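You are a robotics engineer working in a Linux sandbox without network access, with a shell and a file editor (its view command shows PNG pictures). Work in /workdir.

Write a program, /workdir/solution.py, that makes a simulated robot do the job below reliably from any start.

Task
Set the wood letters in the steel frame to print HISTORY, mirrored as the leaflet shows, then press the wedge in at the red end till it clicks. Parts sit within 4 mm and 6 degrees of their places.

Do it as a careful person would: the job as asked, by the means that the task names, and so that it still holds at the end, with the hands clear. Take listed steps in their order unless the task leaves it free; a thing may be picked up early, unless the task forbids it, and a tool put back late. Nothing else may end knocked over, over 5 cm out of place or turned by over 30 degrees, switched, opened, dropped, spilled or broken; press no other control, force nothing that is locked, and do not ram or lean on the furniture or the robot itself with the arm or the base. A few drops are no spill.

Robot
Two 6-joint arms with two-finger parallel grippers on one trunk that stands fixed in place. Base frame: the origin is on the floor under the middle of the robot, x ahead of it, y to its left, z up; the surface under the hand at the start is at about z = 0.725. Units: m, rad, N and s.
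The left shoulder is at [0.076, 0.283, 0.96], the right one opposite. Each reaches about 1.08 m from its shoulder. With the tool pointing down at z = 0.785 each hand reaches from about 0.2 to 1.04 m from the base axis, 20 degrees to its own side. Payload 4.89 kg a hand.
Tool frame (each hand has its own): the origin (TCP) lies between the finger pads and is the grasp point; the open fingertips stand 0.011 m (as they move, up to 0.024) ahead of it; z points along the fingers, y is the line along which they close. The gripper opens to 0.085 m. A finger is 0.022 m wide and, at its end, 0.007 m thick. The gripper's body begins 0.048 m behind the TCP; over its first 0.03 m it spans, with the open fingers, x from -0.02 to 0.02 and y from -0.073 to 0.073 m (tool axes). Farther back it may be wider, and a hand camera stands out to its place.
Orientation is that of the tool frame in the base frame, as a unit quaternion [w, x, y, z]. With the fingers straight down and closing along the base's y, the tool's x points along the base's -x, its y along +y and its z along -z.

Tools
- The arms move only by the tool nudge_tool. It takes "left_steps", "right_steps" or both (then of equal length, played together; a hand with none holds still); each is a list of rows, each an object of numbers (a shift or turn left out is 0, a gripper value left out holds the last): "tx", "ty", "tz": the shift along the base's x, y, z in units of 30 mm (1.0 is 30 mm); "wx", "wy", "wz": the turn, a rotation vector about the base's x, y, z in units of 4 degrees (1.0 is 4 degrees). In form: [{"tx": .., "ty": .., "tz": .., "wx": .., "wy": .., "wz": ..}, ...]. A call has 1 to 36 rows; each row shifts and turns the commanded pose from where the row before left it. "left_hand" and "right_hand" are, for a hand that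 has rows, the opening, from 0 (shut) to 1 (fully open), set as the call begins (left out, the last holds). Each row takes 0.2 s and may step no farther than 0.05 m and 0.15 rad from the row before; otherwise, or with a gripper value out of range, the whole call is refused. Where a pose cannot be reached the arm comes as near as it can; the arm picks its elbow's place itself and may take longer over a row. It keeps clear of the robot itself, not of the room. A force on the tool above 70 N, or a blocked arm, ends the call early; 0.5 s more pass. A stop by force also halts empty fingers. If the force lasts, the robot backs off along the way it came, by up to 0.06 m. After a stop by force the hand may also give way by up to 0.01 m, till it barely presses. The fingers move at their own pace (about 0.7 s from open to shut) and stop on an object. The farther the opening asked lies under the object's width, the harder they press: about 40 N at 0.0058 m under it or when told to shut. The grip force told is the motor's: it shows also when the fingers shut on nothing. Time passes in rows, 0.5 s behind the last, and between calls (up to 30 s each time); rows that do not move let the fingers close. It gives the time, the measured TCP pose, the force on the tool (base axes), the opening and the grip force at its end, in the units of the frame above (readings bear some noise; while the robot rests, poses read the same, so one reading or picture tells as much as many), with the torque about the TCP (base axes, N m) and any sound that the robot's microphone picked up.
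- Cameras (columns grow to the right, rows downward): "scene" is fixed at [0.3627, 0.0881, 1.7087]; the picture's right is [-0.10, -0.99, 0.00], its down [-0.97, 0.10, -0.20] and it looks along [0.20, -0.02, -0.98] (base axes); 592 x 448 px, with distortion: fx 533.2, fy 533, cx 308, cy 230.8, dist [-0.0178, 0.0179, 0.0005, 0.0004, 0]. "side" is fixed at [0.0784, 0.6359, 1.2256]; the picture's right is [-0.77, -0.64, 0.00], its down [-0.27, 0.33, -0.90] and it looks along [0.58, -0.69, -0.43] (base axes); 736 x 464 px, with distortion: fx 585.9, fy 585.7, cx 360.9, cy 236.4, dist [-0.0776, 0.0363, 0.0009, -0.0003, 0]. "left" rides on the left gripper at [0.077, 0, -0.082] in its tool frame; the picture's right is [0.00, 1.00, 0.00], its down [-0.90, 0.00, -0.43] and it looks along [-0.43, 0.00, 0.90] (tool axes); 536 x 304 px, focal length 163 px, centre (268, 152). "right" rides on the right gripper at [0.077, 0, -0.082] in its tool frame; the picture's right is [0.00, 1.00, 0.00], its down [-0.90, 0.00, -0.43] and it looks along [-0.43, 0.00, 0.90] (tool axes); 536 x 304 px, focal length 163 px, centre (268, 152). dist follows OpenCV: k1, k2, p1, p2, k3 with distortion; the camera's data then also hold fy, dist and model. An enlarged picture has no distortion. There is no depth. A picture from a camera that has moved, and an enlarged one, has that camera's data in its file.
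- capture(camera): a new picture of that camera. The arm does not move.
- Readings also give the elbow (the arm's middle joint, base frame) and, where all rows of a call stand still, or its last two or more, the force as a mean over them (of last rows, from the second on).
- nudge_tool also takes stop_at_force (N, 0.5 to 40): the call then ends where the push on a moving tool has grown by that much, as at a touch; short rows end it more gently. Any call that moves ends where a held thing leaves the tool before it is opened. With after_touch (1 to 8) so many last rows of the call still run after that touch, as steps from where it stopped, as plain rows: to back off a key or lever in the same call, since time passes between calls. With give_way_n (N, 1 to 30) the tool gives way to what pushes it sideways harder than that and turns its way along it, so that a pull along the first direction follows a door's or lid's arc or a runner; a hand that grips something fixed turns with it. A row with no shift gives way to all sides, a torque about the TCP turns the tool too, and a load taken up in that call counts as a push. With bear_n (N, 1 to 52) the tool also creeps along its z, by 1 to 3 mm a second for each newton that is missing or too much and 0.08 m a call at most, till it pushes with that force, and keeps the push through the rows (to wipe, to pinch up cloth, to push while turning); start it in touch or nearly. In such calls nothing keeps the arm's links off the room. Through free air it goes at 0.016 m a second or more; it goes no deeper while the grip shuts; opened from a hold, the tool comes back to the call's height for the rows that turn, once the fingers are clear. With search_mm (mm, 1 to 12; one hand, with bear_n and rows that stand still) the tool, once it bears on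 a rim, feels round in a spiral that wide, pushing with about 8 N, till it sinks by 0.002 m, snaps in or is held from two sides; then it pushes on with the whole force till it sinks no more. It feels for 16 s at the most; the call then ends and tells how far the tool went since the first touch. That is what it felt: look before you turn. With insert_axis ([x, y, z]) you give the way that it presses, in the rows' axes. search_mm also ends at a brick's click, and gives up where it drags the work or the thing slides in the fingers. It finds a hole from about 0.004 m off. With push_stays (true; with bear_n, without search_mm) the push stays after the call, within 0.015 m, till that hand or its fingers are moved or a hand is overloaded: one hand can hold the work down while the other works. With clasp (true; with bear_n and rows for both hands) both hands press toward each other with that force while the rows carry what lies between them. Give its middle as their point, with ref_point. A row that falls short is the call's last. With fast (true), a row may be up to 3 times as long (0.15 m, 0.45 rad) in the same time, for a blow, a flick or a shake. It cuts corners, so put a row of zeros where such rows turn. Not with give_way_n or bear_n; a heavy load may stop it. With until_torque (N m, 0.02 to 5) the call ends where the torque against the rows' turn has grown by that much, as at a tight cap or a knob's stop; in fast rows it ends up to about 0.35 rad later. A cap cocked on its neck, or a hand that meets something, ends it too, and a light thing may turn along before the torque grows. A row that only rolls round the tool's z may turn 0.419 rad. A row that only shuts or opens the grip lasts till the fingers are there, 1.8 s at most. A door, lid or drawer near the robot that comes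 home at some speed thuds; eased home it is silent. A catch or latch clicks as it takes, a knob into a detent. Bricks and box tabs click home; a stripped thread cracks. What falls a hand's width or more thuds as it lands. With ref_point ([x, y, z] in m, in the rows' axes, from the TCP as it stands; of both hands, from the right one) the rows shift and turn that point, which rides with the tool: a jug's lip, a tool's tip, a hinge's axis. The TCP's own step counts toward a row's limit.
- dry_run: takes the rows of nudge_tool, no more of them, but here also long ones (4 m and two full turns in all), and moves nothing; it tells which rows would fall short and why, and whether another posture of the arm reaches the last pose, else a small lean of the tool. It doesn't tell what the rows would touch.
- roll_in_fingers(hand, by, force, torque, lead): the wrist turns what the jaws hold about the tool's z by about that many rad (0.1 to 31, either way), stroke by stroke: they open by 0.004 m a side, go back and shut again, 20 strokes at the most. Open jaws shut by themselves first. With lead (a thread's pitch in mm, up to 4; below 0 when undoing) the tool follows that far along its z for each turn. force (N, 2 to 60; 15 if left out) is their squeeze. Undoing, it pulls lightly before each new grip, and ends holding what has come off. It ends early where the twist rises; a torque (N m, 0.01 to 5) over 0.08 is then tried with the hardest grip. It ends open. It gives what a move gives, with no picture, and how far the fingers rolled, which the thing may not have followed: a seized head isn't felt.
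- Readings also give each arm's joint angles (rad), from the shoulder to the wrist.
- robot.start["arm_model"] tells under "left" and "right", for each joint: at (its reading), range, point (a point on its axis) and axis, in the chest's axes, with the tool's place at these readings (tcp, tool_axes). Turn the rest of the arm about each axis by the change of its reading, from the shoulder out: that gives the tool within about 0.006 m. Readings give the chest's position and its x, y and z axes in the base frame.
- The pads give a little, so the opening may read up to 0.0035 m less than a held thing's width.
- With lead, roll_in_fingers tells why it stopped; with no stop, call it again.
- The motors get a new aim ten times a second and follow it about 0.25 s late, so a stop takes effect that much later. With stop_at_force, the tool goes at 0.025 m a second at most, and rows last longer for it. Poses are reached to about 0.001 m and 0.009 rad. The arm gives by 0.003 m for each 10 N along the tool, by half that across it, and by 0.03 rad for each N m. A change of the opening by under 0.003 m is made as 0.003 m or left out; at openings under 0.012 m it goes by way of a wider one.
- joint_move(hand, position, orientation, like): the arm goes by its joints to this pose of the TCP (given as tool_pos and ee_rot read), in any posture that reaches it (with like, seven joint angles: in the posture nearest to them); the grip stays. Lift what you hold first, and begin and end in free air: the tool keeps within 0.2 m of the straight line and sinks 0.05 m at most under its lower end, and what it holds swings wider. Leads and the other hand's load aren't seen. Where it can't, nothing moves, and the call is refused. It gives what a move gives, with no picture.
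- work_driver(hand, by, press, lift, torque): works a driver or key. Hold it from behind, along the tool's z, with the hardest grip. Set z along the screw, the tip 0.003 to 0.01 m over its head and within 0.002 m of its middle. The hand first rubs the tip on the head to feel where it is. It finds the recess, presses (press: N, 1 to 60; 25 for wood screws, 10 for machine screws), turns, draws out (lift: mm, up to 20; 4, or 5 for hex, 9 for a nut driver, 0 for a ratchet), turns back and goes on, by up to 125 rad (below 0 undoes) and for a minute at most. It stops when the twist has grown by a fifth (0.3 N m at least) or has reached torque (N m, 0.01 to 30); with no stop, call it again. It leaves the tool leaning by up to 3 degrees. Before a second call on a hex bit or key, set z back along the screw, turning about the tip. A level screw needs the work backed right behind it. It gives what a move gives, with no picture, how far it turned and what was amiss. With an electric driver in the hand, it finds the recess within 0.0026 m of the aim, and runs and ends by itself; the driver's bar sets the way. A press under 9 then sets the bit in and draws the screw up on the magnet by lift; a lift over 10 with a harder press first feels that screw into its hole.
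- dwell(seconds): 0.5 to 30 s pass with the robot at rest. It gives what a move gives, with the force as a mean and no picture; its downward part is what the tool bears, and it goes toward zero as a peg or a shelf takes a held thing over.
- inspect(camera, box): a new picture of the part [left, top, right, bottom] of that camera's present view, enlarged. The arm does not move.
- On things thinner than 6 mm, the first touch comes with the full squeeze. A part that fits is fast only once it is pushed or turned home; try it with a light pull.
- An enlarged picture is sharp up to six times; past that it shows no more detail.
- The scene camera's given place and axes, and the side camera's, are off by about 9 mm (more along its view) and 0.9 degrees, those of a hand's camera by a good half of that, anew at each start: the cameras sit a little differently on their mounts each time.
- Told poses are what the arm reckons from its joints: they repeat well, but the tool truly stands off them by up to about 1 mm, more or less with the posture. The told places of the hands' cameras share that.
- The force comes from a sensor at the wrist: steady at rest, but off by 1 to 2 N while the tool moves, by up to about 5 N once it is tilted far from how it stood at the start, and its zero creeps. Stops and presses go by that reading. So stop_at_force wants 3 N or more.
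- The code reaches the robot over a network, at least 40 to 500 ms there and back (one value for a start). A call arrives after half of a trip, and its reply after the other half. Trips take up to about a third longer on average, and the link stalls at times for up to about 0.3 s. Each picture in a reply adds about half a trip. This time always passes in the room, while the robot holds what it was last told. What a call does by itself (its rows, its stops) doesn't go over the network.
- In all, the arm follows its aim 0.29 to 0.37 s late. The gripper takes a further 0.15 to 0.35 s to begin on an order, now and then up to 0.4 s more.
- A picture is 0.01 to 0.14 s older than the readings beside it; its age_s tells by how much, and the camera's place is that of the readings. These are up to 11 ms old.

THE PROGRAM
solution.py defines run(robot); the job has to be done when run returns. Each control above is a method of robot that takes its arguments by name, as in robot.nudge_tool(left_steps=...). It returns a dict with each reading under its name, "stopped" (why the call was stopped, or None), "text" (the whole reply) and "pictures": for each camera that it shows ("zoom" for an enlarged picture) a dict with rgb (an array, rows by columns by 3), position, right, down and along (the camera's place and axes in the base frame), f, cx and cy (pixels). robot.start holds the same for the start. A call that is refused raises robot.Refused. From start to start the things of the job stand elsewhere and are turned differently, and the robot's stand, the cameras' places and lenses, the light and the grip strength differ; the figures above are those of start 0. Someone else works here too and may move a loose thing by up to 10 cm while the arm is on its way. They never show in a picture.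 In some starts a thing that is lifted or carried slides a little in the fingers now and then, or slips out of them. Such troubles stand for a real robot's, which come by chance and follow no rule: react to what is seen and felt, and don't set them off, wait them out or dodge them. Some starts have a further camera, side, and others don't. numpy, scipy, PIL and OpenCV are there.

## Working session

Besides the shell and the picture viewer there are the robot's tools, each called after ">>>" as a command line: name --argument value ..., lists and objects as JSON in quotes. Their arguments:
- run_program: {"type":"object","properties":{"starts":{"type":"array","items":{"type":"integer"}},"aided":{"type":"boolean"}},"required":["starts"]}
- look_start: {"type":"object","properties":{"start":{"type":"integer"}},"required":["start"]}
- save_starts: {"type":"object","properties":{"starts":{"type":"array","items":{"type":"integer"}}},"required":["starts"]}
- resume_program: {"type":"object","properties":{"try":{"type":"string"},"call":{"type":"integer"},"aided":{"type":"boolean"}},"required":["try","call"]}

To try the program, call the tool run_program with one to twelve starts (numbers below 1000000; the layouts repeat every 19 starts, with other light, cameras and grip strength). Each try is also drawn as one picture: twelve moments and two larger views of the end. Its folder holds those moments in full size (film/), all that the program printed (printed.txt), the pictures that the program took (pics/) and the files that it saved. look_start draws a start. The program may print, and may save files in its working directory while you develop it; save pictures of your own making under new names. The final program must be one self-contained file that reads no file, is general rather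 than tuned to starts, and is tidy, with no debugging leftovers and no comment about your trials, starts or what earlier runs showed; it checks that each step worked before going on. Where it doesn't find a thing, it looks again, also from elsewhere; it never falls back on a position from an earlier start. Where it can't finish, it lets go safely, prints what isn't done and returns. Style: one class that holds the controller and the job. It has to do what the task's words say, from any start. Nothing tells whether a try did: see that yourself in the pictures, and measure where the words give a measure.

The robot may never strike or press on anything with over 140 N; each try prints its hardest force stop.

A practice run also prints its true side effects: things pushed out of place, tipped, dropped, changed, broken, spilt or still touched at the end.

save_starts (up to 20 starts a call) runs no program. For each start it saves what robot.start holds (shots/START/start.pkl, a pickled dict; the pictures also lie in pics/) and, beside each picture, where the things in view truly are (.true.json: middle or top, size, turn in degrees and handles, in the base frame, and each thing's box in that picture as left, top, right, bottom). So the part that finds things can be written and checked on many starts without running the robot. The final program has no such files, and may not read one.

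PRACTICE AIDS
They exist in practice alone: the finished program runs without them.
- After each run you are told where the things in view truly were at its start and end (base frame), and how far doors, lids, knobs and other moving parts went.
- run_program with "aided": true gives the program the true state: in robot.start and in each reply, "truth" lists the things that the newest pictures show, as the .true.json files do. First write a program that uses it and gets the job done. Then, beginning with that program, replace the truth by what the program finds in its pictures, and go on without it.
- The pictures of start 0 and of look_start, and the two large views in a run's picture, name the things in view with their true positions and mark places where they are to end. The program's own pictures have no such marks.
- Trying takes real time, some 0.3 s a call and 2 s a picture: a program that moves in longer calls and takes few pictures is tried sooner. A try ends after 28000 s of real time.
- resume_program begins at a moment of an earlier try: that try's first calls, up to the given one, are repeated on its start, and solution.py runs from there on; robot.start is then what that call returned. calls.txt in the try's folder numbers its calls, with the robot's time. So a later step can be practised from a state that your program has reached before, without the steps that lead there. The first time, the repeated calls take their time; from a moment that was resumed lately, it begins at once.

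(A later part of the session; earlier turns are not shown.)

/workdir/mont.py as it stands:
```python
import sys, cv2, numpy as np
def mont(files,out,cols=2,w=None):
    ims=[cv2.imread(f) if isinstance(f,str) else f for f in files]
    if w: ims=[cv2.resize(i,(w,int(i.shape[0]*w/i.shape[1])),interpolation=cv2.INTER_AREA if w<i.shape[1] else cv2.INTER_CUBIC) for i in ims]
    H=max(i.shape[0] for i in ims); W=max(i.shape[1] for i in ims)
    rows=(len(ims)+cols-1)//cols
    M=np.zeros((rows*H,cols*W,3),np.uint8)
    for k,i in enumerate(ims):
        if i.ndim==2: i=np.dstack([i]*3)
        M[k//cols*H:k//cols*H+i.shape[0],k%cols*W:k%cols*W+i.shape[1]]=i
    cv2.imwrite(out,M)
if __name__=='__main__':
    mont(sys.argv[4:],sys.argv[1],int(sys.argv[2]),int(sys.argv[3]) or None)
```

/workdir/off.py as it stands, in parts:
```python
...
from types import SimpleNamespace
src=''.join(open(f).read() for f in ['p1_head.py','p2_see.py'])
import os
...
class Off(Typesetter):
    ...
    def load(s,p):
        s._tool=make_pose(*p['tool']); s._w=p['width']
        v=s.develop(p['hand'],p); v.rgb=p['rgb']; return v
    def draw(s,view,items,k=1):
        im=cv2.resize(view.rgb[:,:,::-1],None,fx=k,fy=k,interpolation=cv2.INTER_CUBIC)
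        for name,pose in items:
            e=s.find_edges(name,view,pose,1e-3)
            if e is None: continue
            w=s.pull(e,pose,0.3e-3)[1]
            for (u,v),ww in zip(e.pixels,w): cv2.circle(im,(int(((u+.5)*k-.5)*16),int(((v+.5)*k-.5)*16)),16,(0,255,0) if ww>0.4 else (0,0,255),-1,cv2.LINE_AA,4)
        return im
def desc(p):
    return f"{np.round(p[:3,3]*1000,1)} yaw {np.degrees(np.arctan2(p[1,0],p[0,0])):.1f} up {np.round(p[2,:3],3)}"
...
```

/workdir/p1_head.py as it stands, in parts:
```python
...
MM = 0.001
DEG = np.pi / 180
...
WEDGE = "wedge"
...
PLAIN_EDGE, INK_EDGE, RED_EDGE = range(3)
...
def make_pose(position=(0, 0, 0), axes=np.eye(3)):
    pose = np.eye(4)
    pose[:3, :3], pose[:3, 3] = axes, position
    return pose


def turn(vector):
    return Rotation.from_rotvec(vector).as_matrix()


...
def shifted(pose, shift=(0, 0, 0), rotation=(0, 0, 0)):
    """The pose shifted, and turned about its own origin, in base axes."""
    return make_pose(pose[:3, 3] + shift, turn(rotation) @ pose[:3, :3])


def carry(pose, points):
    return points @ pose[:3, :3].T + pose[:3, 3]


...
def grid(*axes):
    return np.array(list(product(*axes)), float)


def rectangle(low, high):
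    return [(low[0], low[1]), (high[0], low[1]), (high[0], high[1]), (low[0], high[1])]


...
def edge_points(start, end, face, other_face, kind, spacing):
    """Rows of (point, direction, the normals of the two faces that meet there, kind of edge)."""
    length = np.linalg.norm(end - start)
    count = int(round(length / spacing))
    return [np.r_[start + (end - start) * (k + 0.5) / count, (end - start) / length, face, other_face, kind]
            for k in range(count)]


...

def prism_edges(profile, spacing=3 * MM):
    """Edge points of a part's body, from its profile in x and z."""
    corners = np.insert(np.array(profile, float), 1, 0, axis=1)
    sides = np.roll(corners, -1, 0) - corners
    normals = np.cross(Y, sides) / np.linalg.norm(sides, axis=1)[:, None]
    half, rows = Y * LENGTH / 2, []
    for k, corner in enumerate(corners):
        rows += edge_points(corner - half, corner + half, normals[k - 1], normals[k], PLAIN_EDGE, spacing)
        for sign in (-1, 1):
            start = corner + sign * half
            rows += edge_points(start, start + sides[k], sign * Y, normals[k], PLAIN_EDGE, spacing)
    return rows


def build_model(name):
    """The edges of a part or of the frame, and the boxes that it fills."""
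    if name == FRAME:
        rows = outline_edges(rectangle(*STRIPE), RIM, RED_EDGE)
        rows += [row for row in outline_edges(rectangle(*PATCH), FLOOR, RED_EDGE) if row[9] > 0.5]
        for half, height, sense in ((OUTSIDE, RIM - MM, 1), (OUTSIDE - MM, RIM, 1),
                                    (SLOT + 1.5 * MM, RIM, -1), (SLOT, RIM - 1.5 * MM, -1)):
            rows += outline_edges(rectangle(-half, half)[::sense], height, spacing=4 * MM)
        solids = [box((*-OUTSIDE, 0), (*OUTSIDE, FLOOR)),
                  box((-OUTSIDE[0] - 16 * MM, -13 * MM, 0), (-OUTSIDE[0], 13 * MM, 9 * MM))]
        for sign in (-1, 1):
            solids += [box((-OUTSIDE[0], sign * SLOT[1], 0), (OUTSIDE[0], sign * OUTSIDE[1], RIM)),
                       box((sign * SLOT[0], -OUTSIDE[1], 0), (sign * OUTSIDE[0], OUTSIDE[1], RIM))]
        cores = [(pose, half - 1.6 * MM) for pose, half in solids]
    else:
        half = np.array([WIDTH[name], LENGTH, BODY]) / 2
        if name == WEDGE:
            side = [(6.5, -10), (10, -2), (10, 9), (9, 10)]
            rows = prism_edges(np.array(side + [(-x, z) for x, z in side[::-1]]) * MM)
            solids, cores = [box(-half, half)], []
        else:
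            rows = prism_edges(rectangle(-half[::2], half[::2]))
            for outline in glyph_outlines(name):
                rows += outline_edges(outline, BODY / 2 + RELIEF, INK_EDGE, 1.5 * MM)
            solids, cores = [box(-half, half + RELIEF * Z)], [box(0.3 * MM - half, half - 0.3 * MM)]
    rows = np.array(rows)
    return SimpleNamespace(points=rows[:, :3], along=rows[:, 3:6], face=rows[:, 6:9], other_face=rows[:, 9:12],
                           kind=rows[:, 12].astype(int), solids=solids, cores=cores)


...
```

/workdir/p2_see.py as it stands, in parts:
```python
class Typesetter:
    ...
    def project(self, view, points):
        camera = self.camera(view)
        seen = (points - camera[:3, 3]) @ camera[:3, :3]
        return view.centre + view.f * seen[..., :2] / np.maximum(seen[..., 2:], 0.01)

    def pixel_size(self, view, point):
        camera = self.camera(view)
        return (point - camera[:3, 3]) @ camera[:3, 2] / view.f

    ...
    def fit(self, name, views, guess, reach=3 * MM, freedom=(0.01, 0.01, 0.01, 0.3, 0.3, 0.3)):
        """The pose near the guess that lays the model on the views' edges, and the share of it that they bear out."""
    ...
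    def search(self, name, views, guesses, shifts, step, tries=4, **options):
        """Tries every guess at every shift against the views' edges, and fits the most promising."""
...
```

View /tmp/a.png

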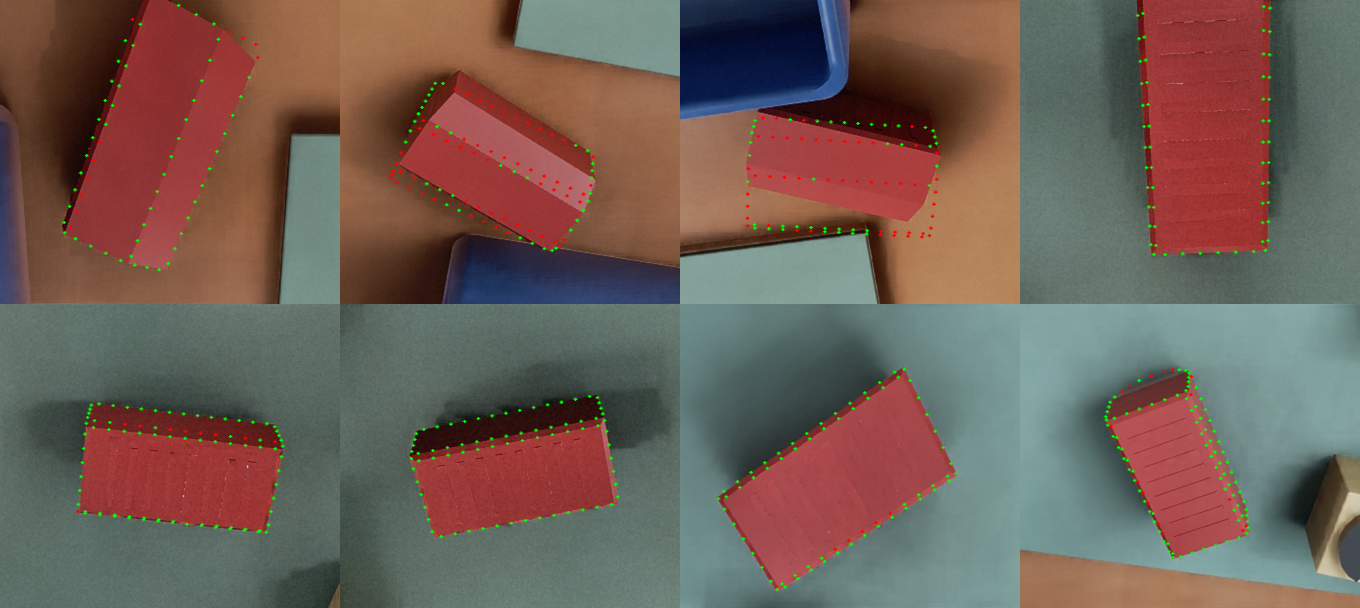

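```bash
cd /workdir; python3 - <<'E'
import re
s=open('p1_head.py').read()
a=s.index('def prism_edges'); b=s.index('def build_model')
s=s[:a]+'''def body_edges(levels, spacing=3 * MM):
    """Edge points of a body that is given by its half width, half length and z at each level, from the foot up."""
    rings = np.array([[(*corner, z) for corner in rectangle((-x, -y), (x, y))] for x, y, z in levels])
    sides, rises = np.roll(rings, -1, 1) - rings, np.diff(rings, axis=0)
    flanks = np.cross(sides[:-1], rises)
    flanks /= np.linalg.norm(flanks, axis=2, keepdims=True)
    faces = np.concatenate([[[-Z] * 4], flanks, [[Z] * 4]])
    rows = []
    for level, k in product(range(len(rings)), range(4)):
        corner = rings[level, k]
        rows += edge_points(corner, corner + sides[level, k], *faces[level:level + 2, k], PLAIN_EDGE, spacing)
        if level < len(rises):
            rows += edge_points(corner, corner + rises[level, k], *flanks[level, [k - 1, k]], PLAIN_EDGE, spacing)
    return rows


'''+s[b:]
s=s.replace('''            side = [(6.5, -10), (10, -2), (10, 9), (9, 10)]
            rows = prism_edges(np.array(side + [(-x, z) for x, z in side[::-1]]) * MM)
''','''            rows = body_edges(np.array([(6, 19, -10), (10, 20, -3), (10, 20, 9), (9, 19, 10)]) * MM)
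''').replace("rows = prism_edges(rectangle(-half[::2], half[::2]))","rows = body_edges([half * (1, 1, -1), half])")
open('p1_head.py','w').write(s)
E
cat > p2b_find.py <<'E'
    def solve_mount(self, hand, name, sightings):
        """Finds the camera's true place from (view, fitted pose) pairs of one part; returns the misfit."""
        points = self.models[name].points[::4]
        seen = [self.project(view, carry(pose, points)) for view, pose in sightings]
        first = sightings[0][1]

        def misfit(values):
            self.mount[hand] = make_pose(values[:3], turn(values[3:6]))
            placed = carry(shifted(first, values[6:9], values[9:]), points)
            errors = [(self.project(view, placed) - pixels).ravel() * self.pixel_size(view, first[:3, 3])
                      for (view, _), pixels in zip(sightings, seen)]
            return np.concatenate([*errors, values[:3] * 0.1, values[3:6] * 0.06]) / MM

        values = least_squares(misfit, np.zeros(12), x_scale=0.01).x
        return shifted(first, values[6:9], values[9:]), np.sqrt(np.mean(misfit(values) ** 2)) * MM

E
cat > t4.py <<'E'
from off import *
o=Off(); W=[]
for s in [18,4,15,14,8]:
    Q,tr=pickle.load(open(f'runs/006_start{s}/pics.pkl','rb')); t=tr['wood letter i']
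    o.mount['right']=np.eye(4); S=[]
    for p in Q[7:10]:
        v=o.load(p); pose,sc=o.search('I',[v],[make_pose(t['centre'],turn(t['yaw']*DEG*Z))],grid(*[np.arange(-12,12.1,1.5)*MM]*2,[-.008,-.002,.004]),2*MM); S.append((v,pose)); print(round(sc,2),end=' ')
    pose,e=o.solve_mount('right','I',S); print(s,desc(pose),t['centre'],round(e*1000,2),np.round(o.mount['right'][:3,3]*1000,1))
    t=tr['red locking wedge']; V=[o.load(p) for p in Q[4:7]]
    faces=[np.eye(3),turn(np.pi/2*Y),turn(-np.pi/2*Y),turn(np.pi*Y),turn(np.pi/2*X)]
    t0=time.time()
    gs=[make_pose(t['centre'],turn(a*DEG*Z)@F) for F in faces for a in range(0,180,10)]
    pose,sc=o.search(WEDGE,V,gs,grid(*[np.arange(-4,4.1,2)*MM]*2,[-.003,.003]),3*MM,tries=12); print('   ',desc(pose),t,round(sc,2),round(time.time()-t0,1))
    W.append((V,pose,o.mount['right'].copy()))
def f(x):
    rows=np.array(body_edges(np.array([(x[0],x[1],-10),(x[2],x[3],x[4]),(x[2],x[3],x[5]),(x[6],x[7],10)])*MM)); m=o.models[WEDGE]
    m.points,m.along,m.face,m.other_face,m.kind=rows[:,:3],rows[:,3:6],rows[:,6:9],rows[:,9:12],rows[:,12].astype(int)
    r=[]
    for V,p,mt in W:
        o.mount['right']=mt; r.append(o.fit(WEDGE,V,p,reach=2e-3)[1])
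    return np.mean(r)
x=np.array([6,19,10,20,-3,9,9,19.]); best=f(x); print(best)
for it in range(2):
  for i in range(8):
    for d in (-1,-.5,-.25,.25,.5,1):
        y=x.copy(); y[i]+=d
        if y[6]>=y[2] or y[5]>=10 or y[7]>=y[3]: continue
        s=f(y)
        if s>best: best,x=s,y
  print(x,best)
f(x); ims=[]
for V,p,mt in W[:2]+W[4:]:
    o.mount['right']=mt; p=o.fit(WEDGE,V,p,reach=2e-3)[0]
    ims+=[o.draw(v,[(WEDGE,p)],1.5)[:,150:650] for v in V]
mont(ims,'/tmp/a.png',3,420)
E
python3 t4.py
```

```text
0.87 0.82 0.83 18 [ 518.2 -180.2  743.1] yaw -90.1 up [-0.01  -0.003  1.   ] [0.518, -0.18, 0.743] 0.07 [2.8 2.  1.4]
    [ 477.4 -305.2  737.5] yaw -114.1 up [ 0.997 -0.001 -0.076] {'name': 'red locking wedge', 'centre': [0.477, -0.305, 0.735], 'size': [0.02, 0.04, 0.02], 'yaw': -105.0, 'tilt': 90, 'foot_top_z': [0.725, 0.745]} 0.62 0.4
0.84 0.78 0.8 4 [ 601.6 -108.8  733.4] yaw -147.7 up [-0.004  0.006  1.   ] [0.602, -0.109, 0.743] 0.08 [ 0.6 -2.2 -0.9]
    [ 548.4 -233.   733.7] yaw 42.1 up [0.236 0.24  0.942] {'name': 'red locking wedge', 'centre': [0.549, -0.233, 0.741], 'size': [0.02, 0.04, 0.02], 'yaw': 42.0, 'tilt': 19, 'foot_top_z': [0.724, 0.757]} 0.82 0.4
0.84 0.82 0.79 15 [ 532.5 -265.   733.2] yaw -39.5 up [-0.001  0.006  1.   ] [0.533, -0.265, 0.743] 0.09 [ 3.1 -6.4 -0.8]
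    [ 591.6 -340.   733.4] yaw 30.9 up [ 0.014 -0.003  1.   ] {'name': 'red locking wedge', 'centre': [0.592, -0.34, 0.741], 'size': [0.02, 0.04, 0.02], 'yaw': -149.0, 'tilt': 0, 'foot_top_z': [0.731, 0.751]} 0.71 0.4
0.82 0.83 0.83 14 [ 547.8 -206.7  739.6] yaw 88.3 up [0.003 0.007 1.   ] [0.548, -0.206, 0.743] 0.1 [-5.5  4.5  1.1]
    [ 578.6 -266.7  740. ] yaw 28.6 up [-0.033  0.     0.999] {'name': 'red locking wedge', 'centre': [0.579, -0.266, 0.741], 'size': [0.02, 0.04, 0.02], 'yaw': 28.0, 'tilt': 0, 'foot_top_z': [0.731, 0.751]} 0.69 0.4
0.85 0.84 0.84 8 [ 520.7 -199.3  750. ] yaw -80.8 up [-0.006 -0.002  1.   ] [0.521, -0.199, 0.743] 0.05 [1.7 5.1 2.5]
    [ 534.3 -290.   748.4] yaw 32.9 up [0.123 0.184 0.975] {'name': 'red locking wedge', 'centre': [0.535, -0.29, 0.739], 'size': [0.02, 0.04, 0.02], 'yaw': -147.0, 'tilt': 13, 'foot_top_z': [0.724, 0.754]} 0.69 0.4
0.703427324365781
[ 5.25 18.75 10.25 20.   -3.75  9.    9.25 19.  ] 0.7305485274130614
[ 5.5  18.75 10.   20.   -3.75  8.75  9.25 19.  ] 0.7406640189536648
```

View /tmp/a.png

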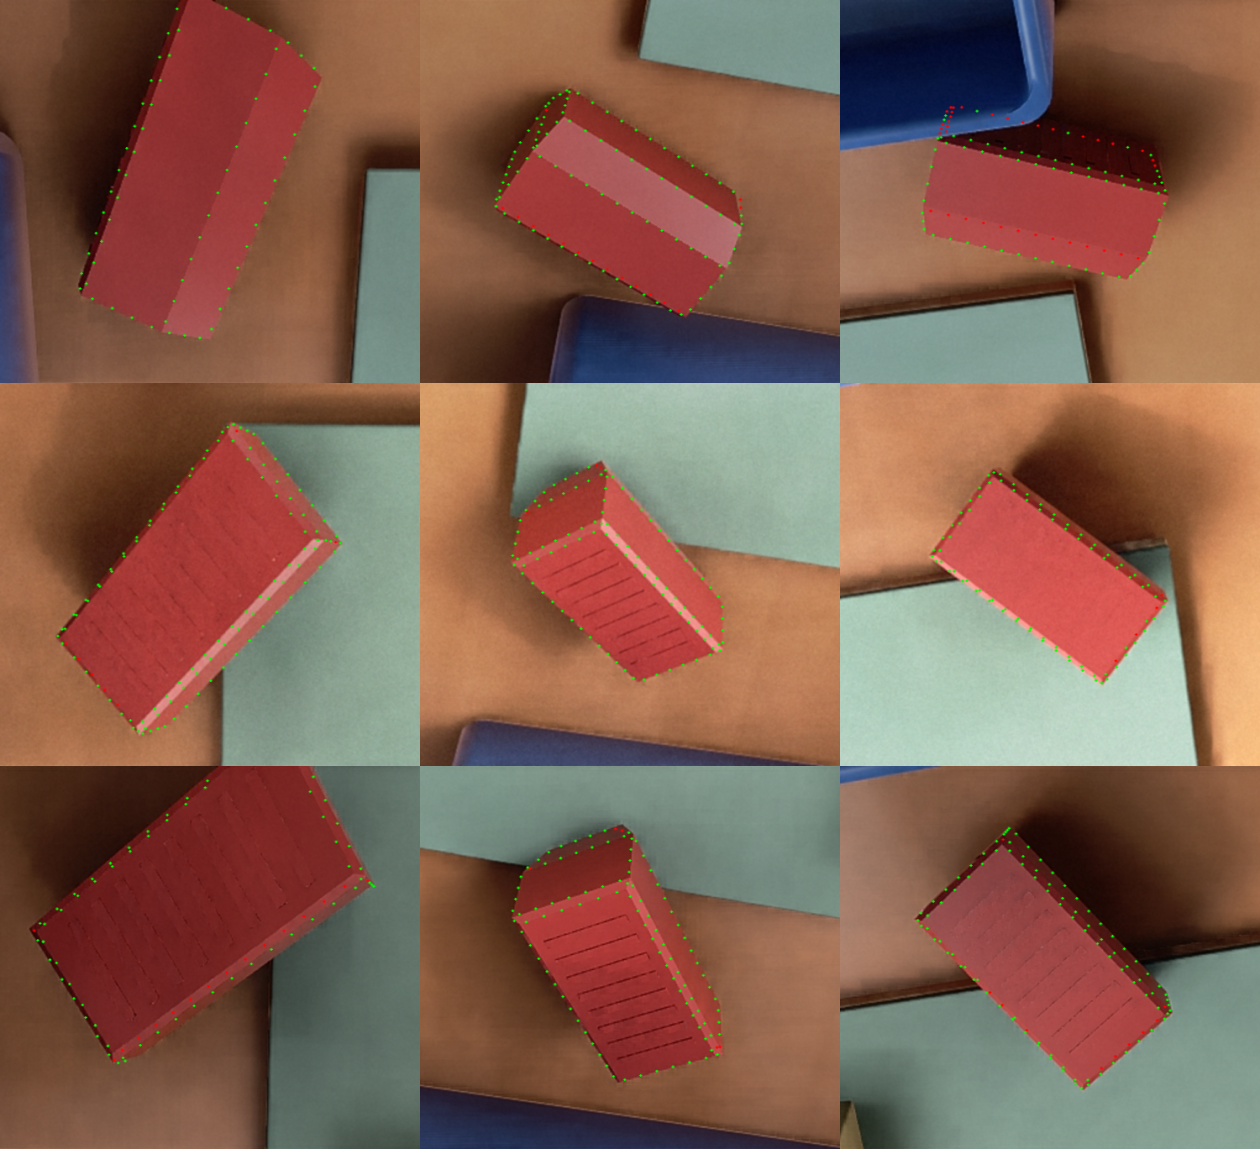

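```bash
cd /workdir; ls; cat p1_head.py
```

```text
c12.npy
col.py
meas.py
meas2.py
meas3.py
mont.py
off.py
p1_head.py
p2_see.py
p2b_find.py
pics
runs
shots
solution.py
start0
t1.py
t2.py
t3.py
t4.py
"""Sets the wood letters HISTORY in the steel frame and locks them with the red wedge.

Everything is measured with the hand cameras, by fitting edge models of the parts to enlarged
pictures. Poses are 4 x 4 matrices in the base frame; units are m, rad and N.
"""
from itertools import product
from types import SimpleNamespace

import cv2
import numpy as np
from scipy.optimize import least_squares
from scipy.spatial.transform import Rotation

MM = 0.001
DEG = np.pi / 180
X, Y, Z = np.eye(3)

# A part's origin is the middle of its body; x runs along the line of type, y to the head of the
# letter and z out of its face.
WORD = "HISTORY"
WEDGE = "wedge"
PARTS = (*WORD, WEDGE)
WIDTH = {name: mm * MM for name, mm in zip(PARTS, (32, 18, 24, 26, 34, 30, 28, 20))}
LENGTH, BODY, RELIEF = 40 * MM, 20 * MM, 3 * MM
REVERSIBLE = ("H", "I", "S", "O", WEDGE)

# The frame's origin is under the middle of its slot; the red end lies toward -x.
FRAME = "frame"
SLOT = np.array([107.3, 20.45]) * MM
OUTSIDE = SLOT + 16 * MM
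FLOOR, RIM = 4 * MM, 14 * MM
STRIPE = np.array([[-120.6, -33.6], [-110.4, 33.6]]) * MM
PATCH = np.array([[-106.9, -20.0], [-86.9, 20.0]]) * MM

DESK, BOARD = 0.725, 0.731
TRAY_HEIGHT, LEAFLET_SLOPE = 45 * MM, 63 * DEG
WORK_AREA = np.array([[0.30, -0.56], [0.86, 0.56]])

SIDE = {"left": 1, "right": -1}
FULL_OPENING = 0.085
PAD_WIDTH = 22 * MM
TRAVEL_HEIGHT = 0.825

# Pictures are held as (log brightness, log red/green, log blue/green). These mixtures of the three
# rise across the outline of a letter's inked face, and into red paint.
OFF_INK = np.array([0.35, 1.0, -1.0], np.float32)
REDNESS = np.array([0.0, 1.0, 1.0], np.float32)
PLAIN_EDGE, INK_EDGE, RED_EDGE = range(3)


class Unfinished(Exception):
    """The job cannot be carried on."""


def make_pose(position=(0, 0, 0), axes=np.eye(3)):
    pose = np.eye(4)
    pose[:3, :3], pose[:3, 3] = axes, position
    return pose


def turn(vector):
    return Rotation.from_rotvec(vector).as_matrix()


def turn_between(start, end):
    """The rotation vector that takes one pose's axes to another's."""
    return Rotation.from_matrix(end[:3, :3] @ start[:3, :3].T).as_rotvec()


def swing(start, end):
    """The shortest rotation vector that takes one direction to another."""
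    axis = np.cross(start, end)
    return axis / max(np.linalg.norm(axis), 1e-9) * np.arctan2(np.linalg.norm(axis), start @ end)


def shifted(pose, shift=(0, 0, 0), rotation=(0, 0, 0)):
    """The pose shifted, and turned about its own origin, in base axes."""
    return make_pose(pose[:3, 3] + shift, turn(rotation) @ pose[:3, :3])


def carry(pose, points):
    return points @ pose[:3, :3].T + pose[:3, 3]


def wrap(angle):
    return (angle + np.pi) % (2 * np.pi) - np.pi


def pointing_down(yaw, tilt=0.0):
    """Tool axes with the fingers down; a positive tilt lifts the camera."""
    return turn(yaw * Z) @ np.diag([-1.0, 1.0, -1.0]) @ turn(tilt * Y)


def grid(*axes):
    return np.array(list(product(*axes)), float)


def rectangle(low, high):
    return [(low[0], low[1]), (high[0], low[1]), (high[0], high[1]), (low[0], high[1])]


def box(low, high):
    """A box as its pose and its half sizes."""
    low, high = np.array(low, float), np.array(high, float)
    return make_pose((low + high) / 2), np.abs(high - low) / 2


def box_distance(points, solid):
    """How far each point lies outside the box; negative inside it."""
    pose, half = solid
    over = np.abs((points - pose[:3, 3]) @ pose[:3, :3]) - half
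    return np.linalg.norm(np.maximum(over, 0), axis=-1) + np.minimum(over.max(-1), 0)


def hidden(points, eye, solids):
    """Which points have one of the boxes between them and the eye."""
    result = np.zeros(len(points), bool)
    for pose, half in solids:
        start = (points - pose[:3, 3]) @ pose[:3, :3]
        way = (eye - points) @ pose[:3, :3] + 1e-12
        ends = (-half - start) / way, (half - start) / way
        enter, leave = np.minimum(*ends).max(1), np.maximum(*ends).min(1)
        result |= (enter < leave) & (leave > 0) & (enter < 1)
    return result


def glyph_outlines(letter):
    """The outlines of a letter's mirrored face, each running with the ink on its left."""
    def arc(centre, radii, first, last):
        angles = np.radians(np.linspace(first, last, abs(last - first) // 15 + 1))
        return [tuple(p) for p in centre + radii * np.c_[np.cos(angles), np.sin(angles)]]

    def with_half_turn(points):
        return points + [(-x, -y) for x, y in points]

    def with_mirror(points):
        return points + [(-x, y) for x, y in points[::-1]]

    outlines = {
        "H": [with_mirror([(8, -3.25), (8, -18), (14.5, -18), (14.5, 18), (8, 18), (8, 3.25)])],
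        "I": [with_mirror([(7.5, -18), (7.5, -11.5), (3.25, -11.5), (3.25, 11.5), (7.5, 11.5), (7.5, 18)])],
        "S": [with_half_turn(arc((0, 7.375), (10.5, 10.625), -90, 160) + arc((0, 7.375), (4, 4.125), 160, -90))],
        "T": [with_mirror([(3.25, -18), (3.25, 11.5), (11.5, 11.5), (11.5, 18)])],
        "O": [with_half_turn(arc((0, 4), (15.5, 14), 0, 180)), with_half_turn(arc((0, 4), (9, 7.5), 180, 0))],
        "R": [[(-13.5, -18), (-6, -18), (1.9, -4.5), (7, -4.5), (7, -18), (13.5, -18), (13.5, 18)]
              + arc((-2.25, 6.75), (11.25, 11.25), 90, 253),
              [(7, 11.5), (7, 2)] + arc((-2.25, 6.75), (4.75, 4.75), 270, 90)],
        "Y": [with_mirror([(3.25, -18), (3.25, -2.5), (12.5, 18), (5.5, 18), (0, 5.8)])],
    }
    return [np.array(outline) * MM for outline in outlines[letter]]


def edge_points(start, end, face, other_face, kind, spacing):
    """Rows of (point, direction, the normals of the two faces that meet there, kind of edge)."""
    length = np.linalg.norm(end - start)
    count = int(round(length / spacing))
    return [np.r_[start + (end - start) * (k + 0.5) / count, (end - start) / length, face, other_face, kind]
            for k in range(count)]


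def outline_edges(outline, height, kind=PLAIN_EDGE, spacing=2 * MM):
    """Edge points round a level outline that faces up."""
    corners = np.c_[outline, np.full(len(outline), height)]
    rows = []
    for start, end in zip(corners, np.roll(corners, -1, 0)):
        if np.any(start != end):
            outward = np.cross(end - start, Z) / np.linalg.norm(end - start)
            rows += edge_points(start, end, Z, outward, kind, spacing)
    return rows


def body_edges(levels, spacing=3 * MM):
    """Edge points of a body that is given by its half width, half length and z at each level, from the foot up."""
    rings = np.array([[(*corner, z) for corner in rectangle((-x, -y), (x, y))] for x, y, z in levels])
    sides, rises = np.roll(rings, -1, 1) - rings, np.diff(rings, axis=0)
    flanks = np.cross(sides[:-1], rises)
    flanks /= np.linalg.norm(flanks, axis=2, keepdims=True)
    faces = np.concatenate([[[-Z] * 4], flanks, [[Z] * 4]])
    rows = []
    for level, k in product(range(len(rings)), range(4)):
        corner = rings[level, k]
        rows += edge_points(corner, corner + sides[level, k], *faces[level:level + 2, k], PLAIN_EDGE, spacing)
        if level < len(rises):
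            rows += edge_points(corner, corner + rises[level, k], *flanks[level, [k - 1, k]], PLAIN_EDGE, spacing)
    return rows


def build_model(name):
    """The edges of a part or of the frame, and the boxes that it fills."""
    if name == FRAME:
        rows = outline_edges(rectangle(*STRIPE), RIM, RED_EDGE)
        rows += [row for row in outline_edges(rectangle(*PATCH), FLOOR, RED_EDGE) if row[9] > 0.5]
        for half, height, sense in ((OUTSIDE, RIM - MM, 1), (OUTSIDE - MM, RIM, 1),
                                    (SLOT + 1.5 * MM, RIM, -1), (SLOT, RIM - 1.5 * MM, -1)):
            rows += outline_edges(rectangle(-half, half)[::sense], height, spacing=4 * MM)
        solids = [box((*-OUTSIDE, 0), (*OUTSIDE, FLOOR)),
                  box((-OUTSIDE[0] - 16 * MM, -13 * MM, 0), (-OUTSIDE[0], 13 * MM, 9 * MM))]
        for sign in (-1, 1):
            solids += [box((-OUTSIDE[0], sign * SLOT[1], 0), (OUTSIDE[0], sign * OUTSIDE[1], RIM)),
                       box((sign * SLOT[0], -OUTSIDE[1], 0), (sign * OUTSIDE[0], OUTSIDE[1], RIM))]
        cores = [(pose, half - 1.6 * MM) for pose, half in solids]
    else:
        half = np.array([WIDTH[name], LENGTH, BODY]) / 2
        if name == WEDGE:
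            rows = body_edges(np.array([(6, 19, -10), (10, 20, -3), (10, 20, 9), (9, 19, 10)]) * MM)
            solids, cores = [box(-half, half)], []
        else:
            rows = body_edges([half * (1, 1, -1), half])
            for outline in glyph_outlines(name):
                rows += outline_edges(outline, BODY / 2 + RELIEF, INK_EDGE, 1.5 * MM)
            solids, cores = [box(-half, half + RELIEF * Z)], [box(0.3 * MM - half, half - 0.3 * MM)]
    rows = np.array(rows)
    return SimpleNamespace(points=rows[:, :3], along=rows[:, 3:6], face=rows[:, 6:9], other_face=rows[:, 9:12],
                           kind=rows[:, 12].astype(int), solids=solids, cores=cores)


def paint(outlines, low, high, pixel):
    """A picture of filled outlines over a rectangle, with x along its columns and y along its rows."""
    size = np.round((np.array(high) - low) / pixel).astype(int)
    corner = (np.array(low) + high - size * pixel) / 2
    fine = np.zeros(size[::-1] * 8, np.float32)
    cv2.fillPoly(fine, [np.round((np.array(o) - corner) / pixel * 8).astype(np.int32) for o in outlines], 1)
    return cv2.GaussianBlur(cv2.resize(fine, tuple(size.tolist()), interpolation=cv2.INTER_AREA), (0, 0), 0.7)


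def tip_reach(opening):
    """How far the fingertips stand ahead of the TCP."""
    return np.interp(opening, (0, 0.025, 0.04, 0.051, 0.07, 0.085), (23.7, 23.6, 22.0, 20.4, 16.0, 10.6)) * MM


def hand_solids(opening):
    """Boxes that enclose the gripper, its camera and the wrist, in the tool frame; the fingers come first."""
    tip, inner, solids = tip_reach(opening), opening / 2, []
    for half_width, thickness, first, last in ((11, 7, 0, 38), (9, 14, 8, 45), (14, 22, 40, 70)):
        for sign in (-1, 1):
            solids.append(box((-half_width * MM, sign * inner, tip - last * MM),
                              (half_width * MM, sign * (inner + thickness * MM), tip - first * MM)))
    span = 0.062 + 0.011 * opening / FULL_OPENING
    return solids + [box((-0.02, -span, -0.078), (0.02, span, -0.048)),
                     box((-0.04, -0.045, -0.28), (0.04, 0.045, -0.078)),
                     box((0.058, -0.022, -0.122), (0.104, 0.022, -0.074))]
```

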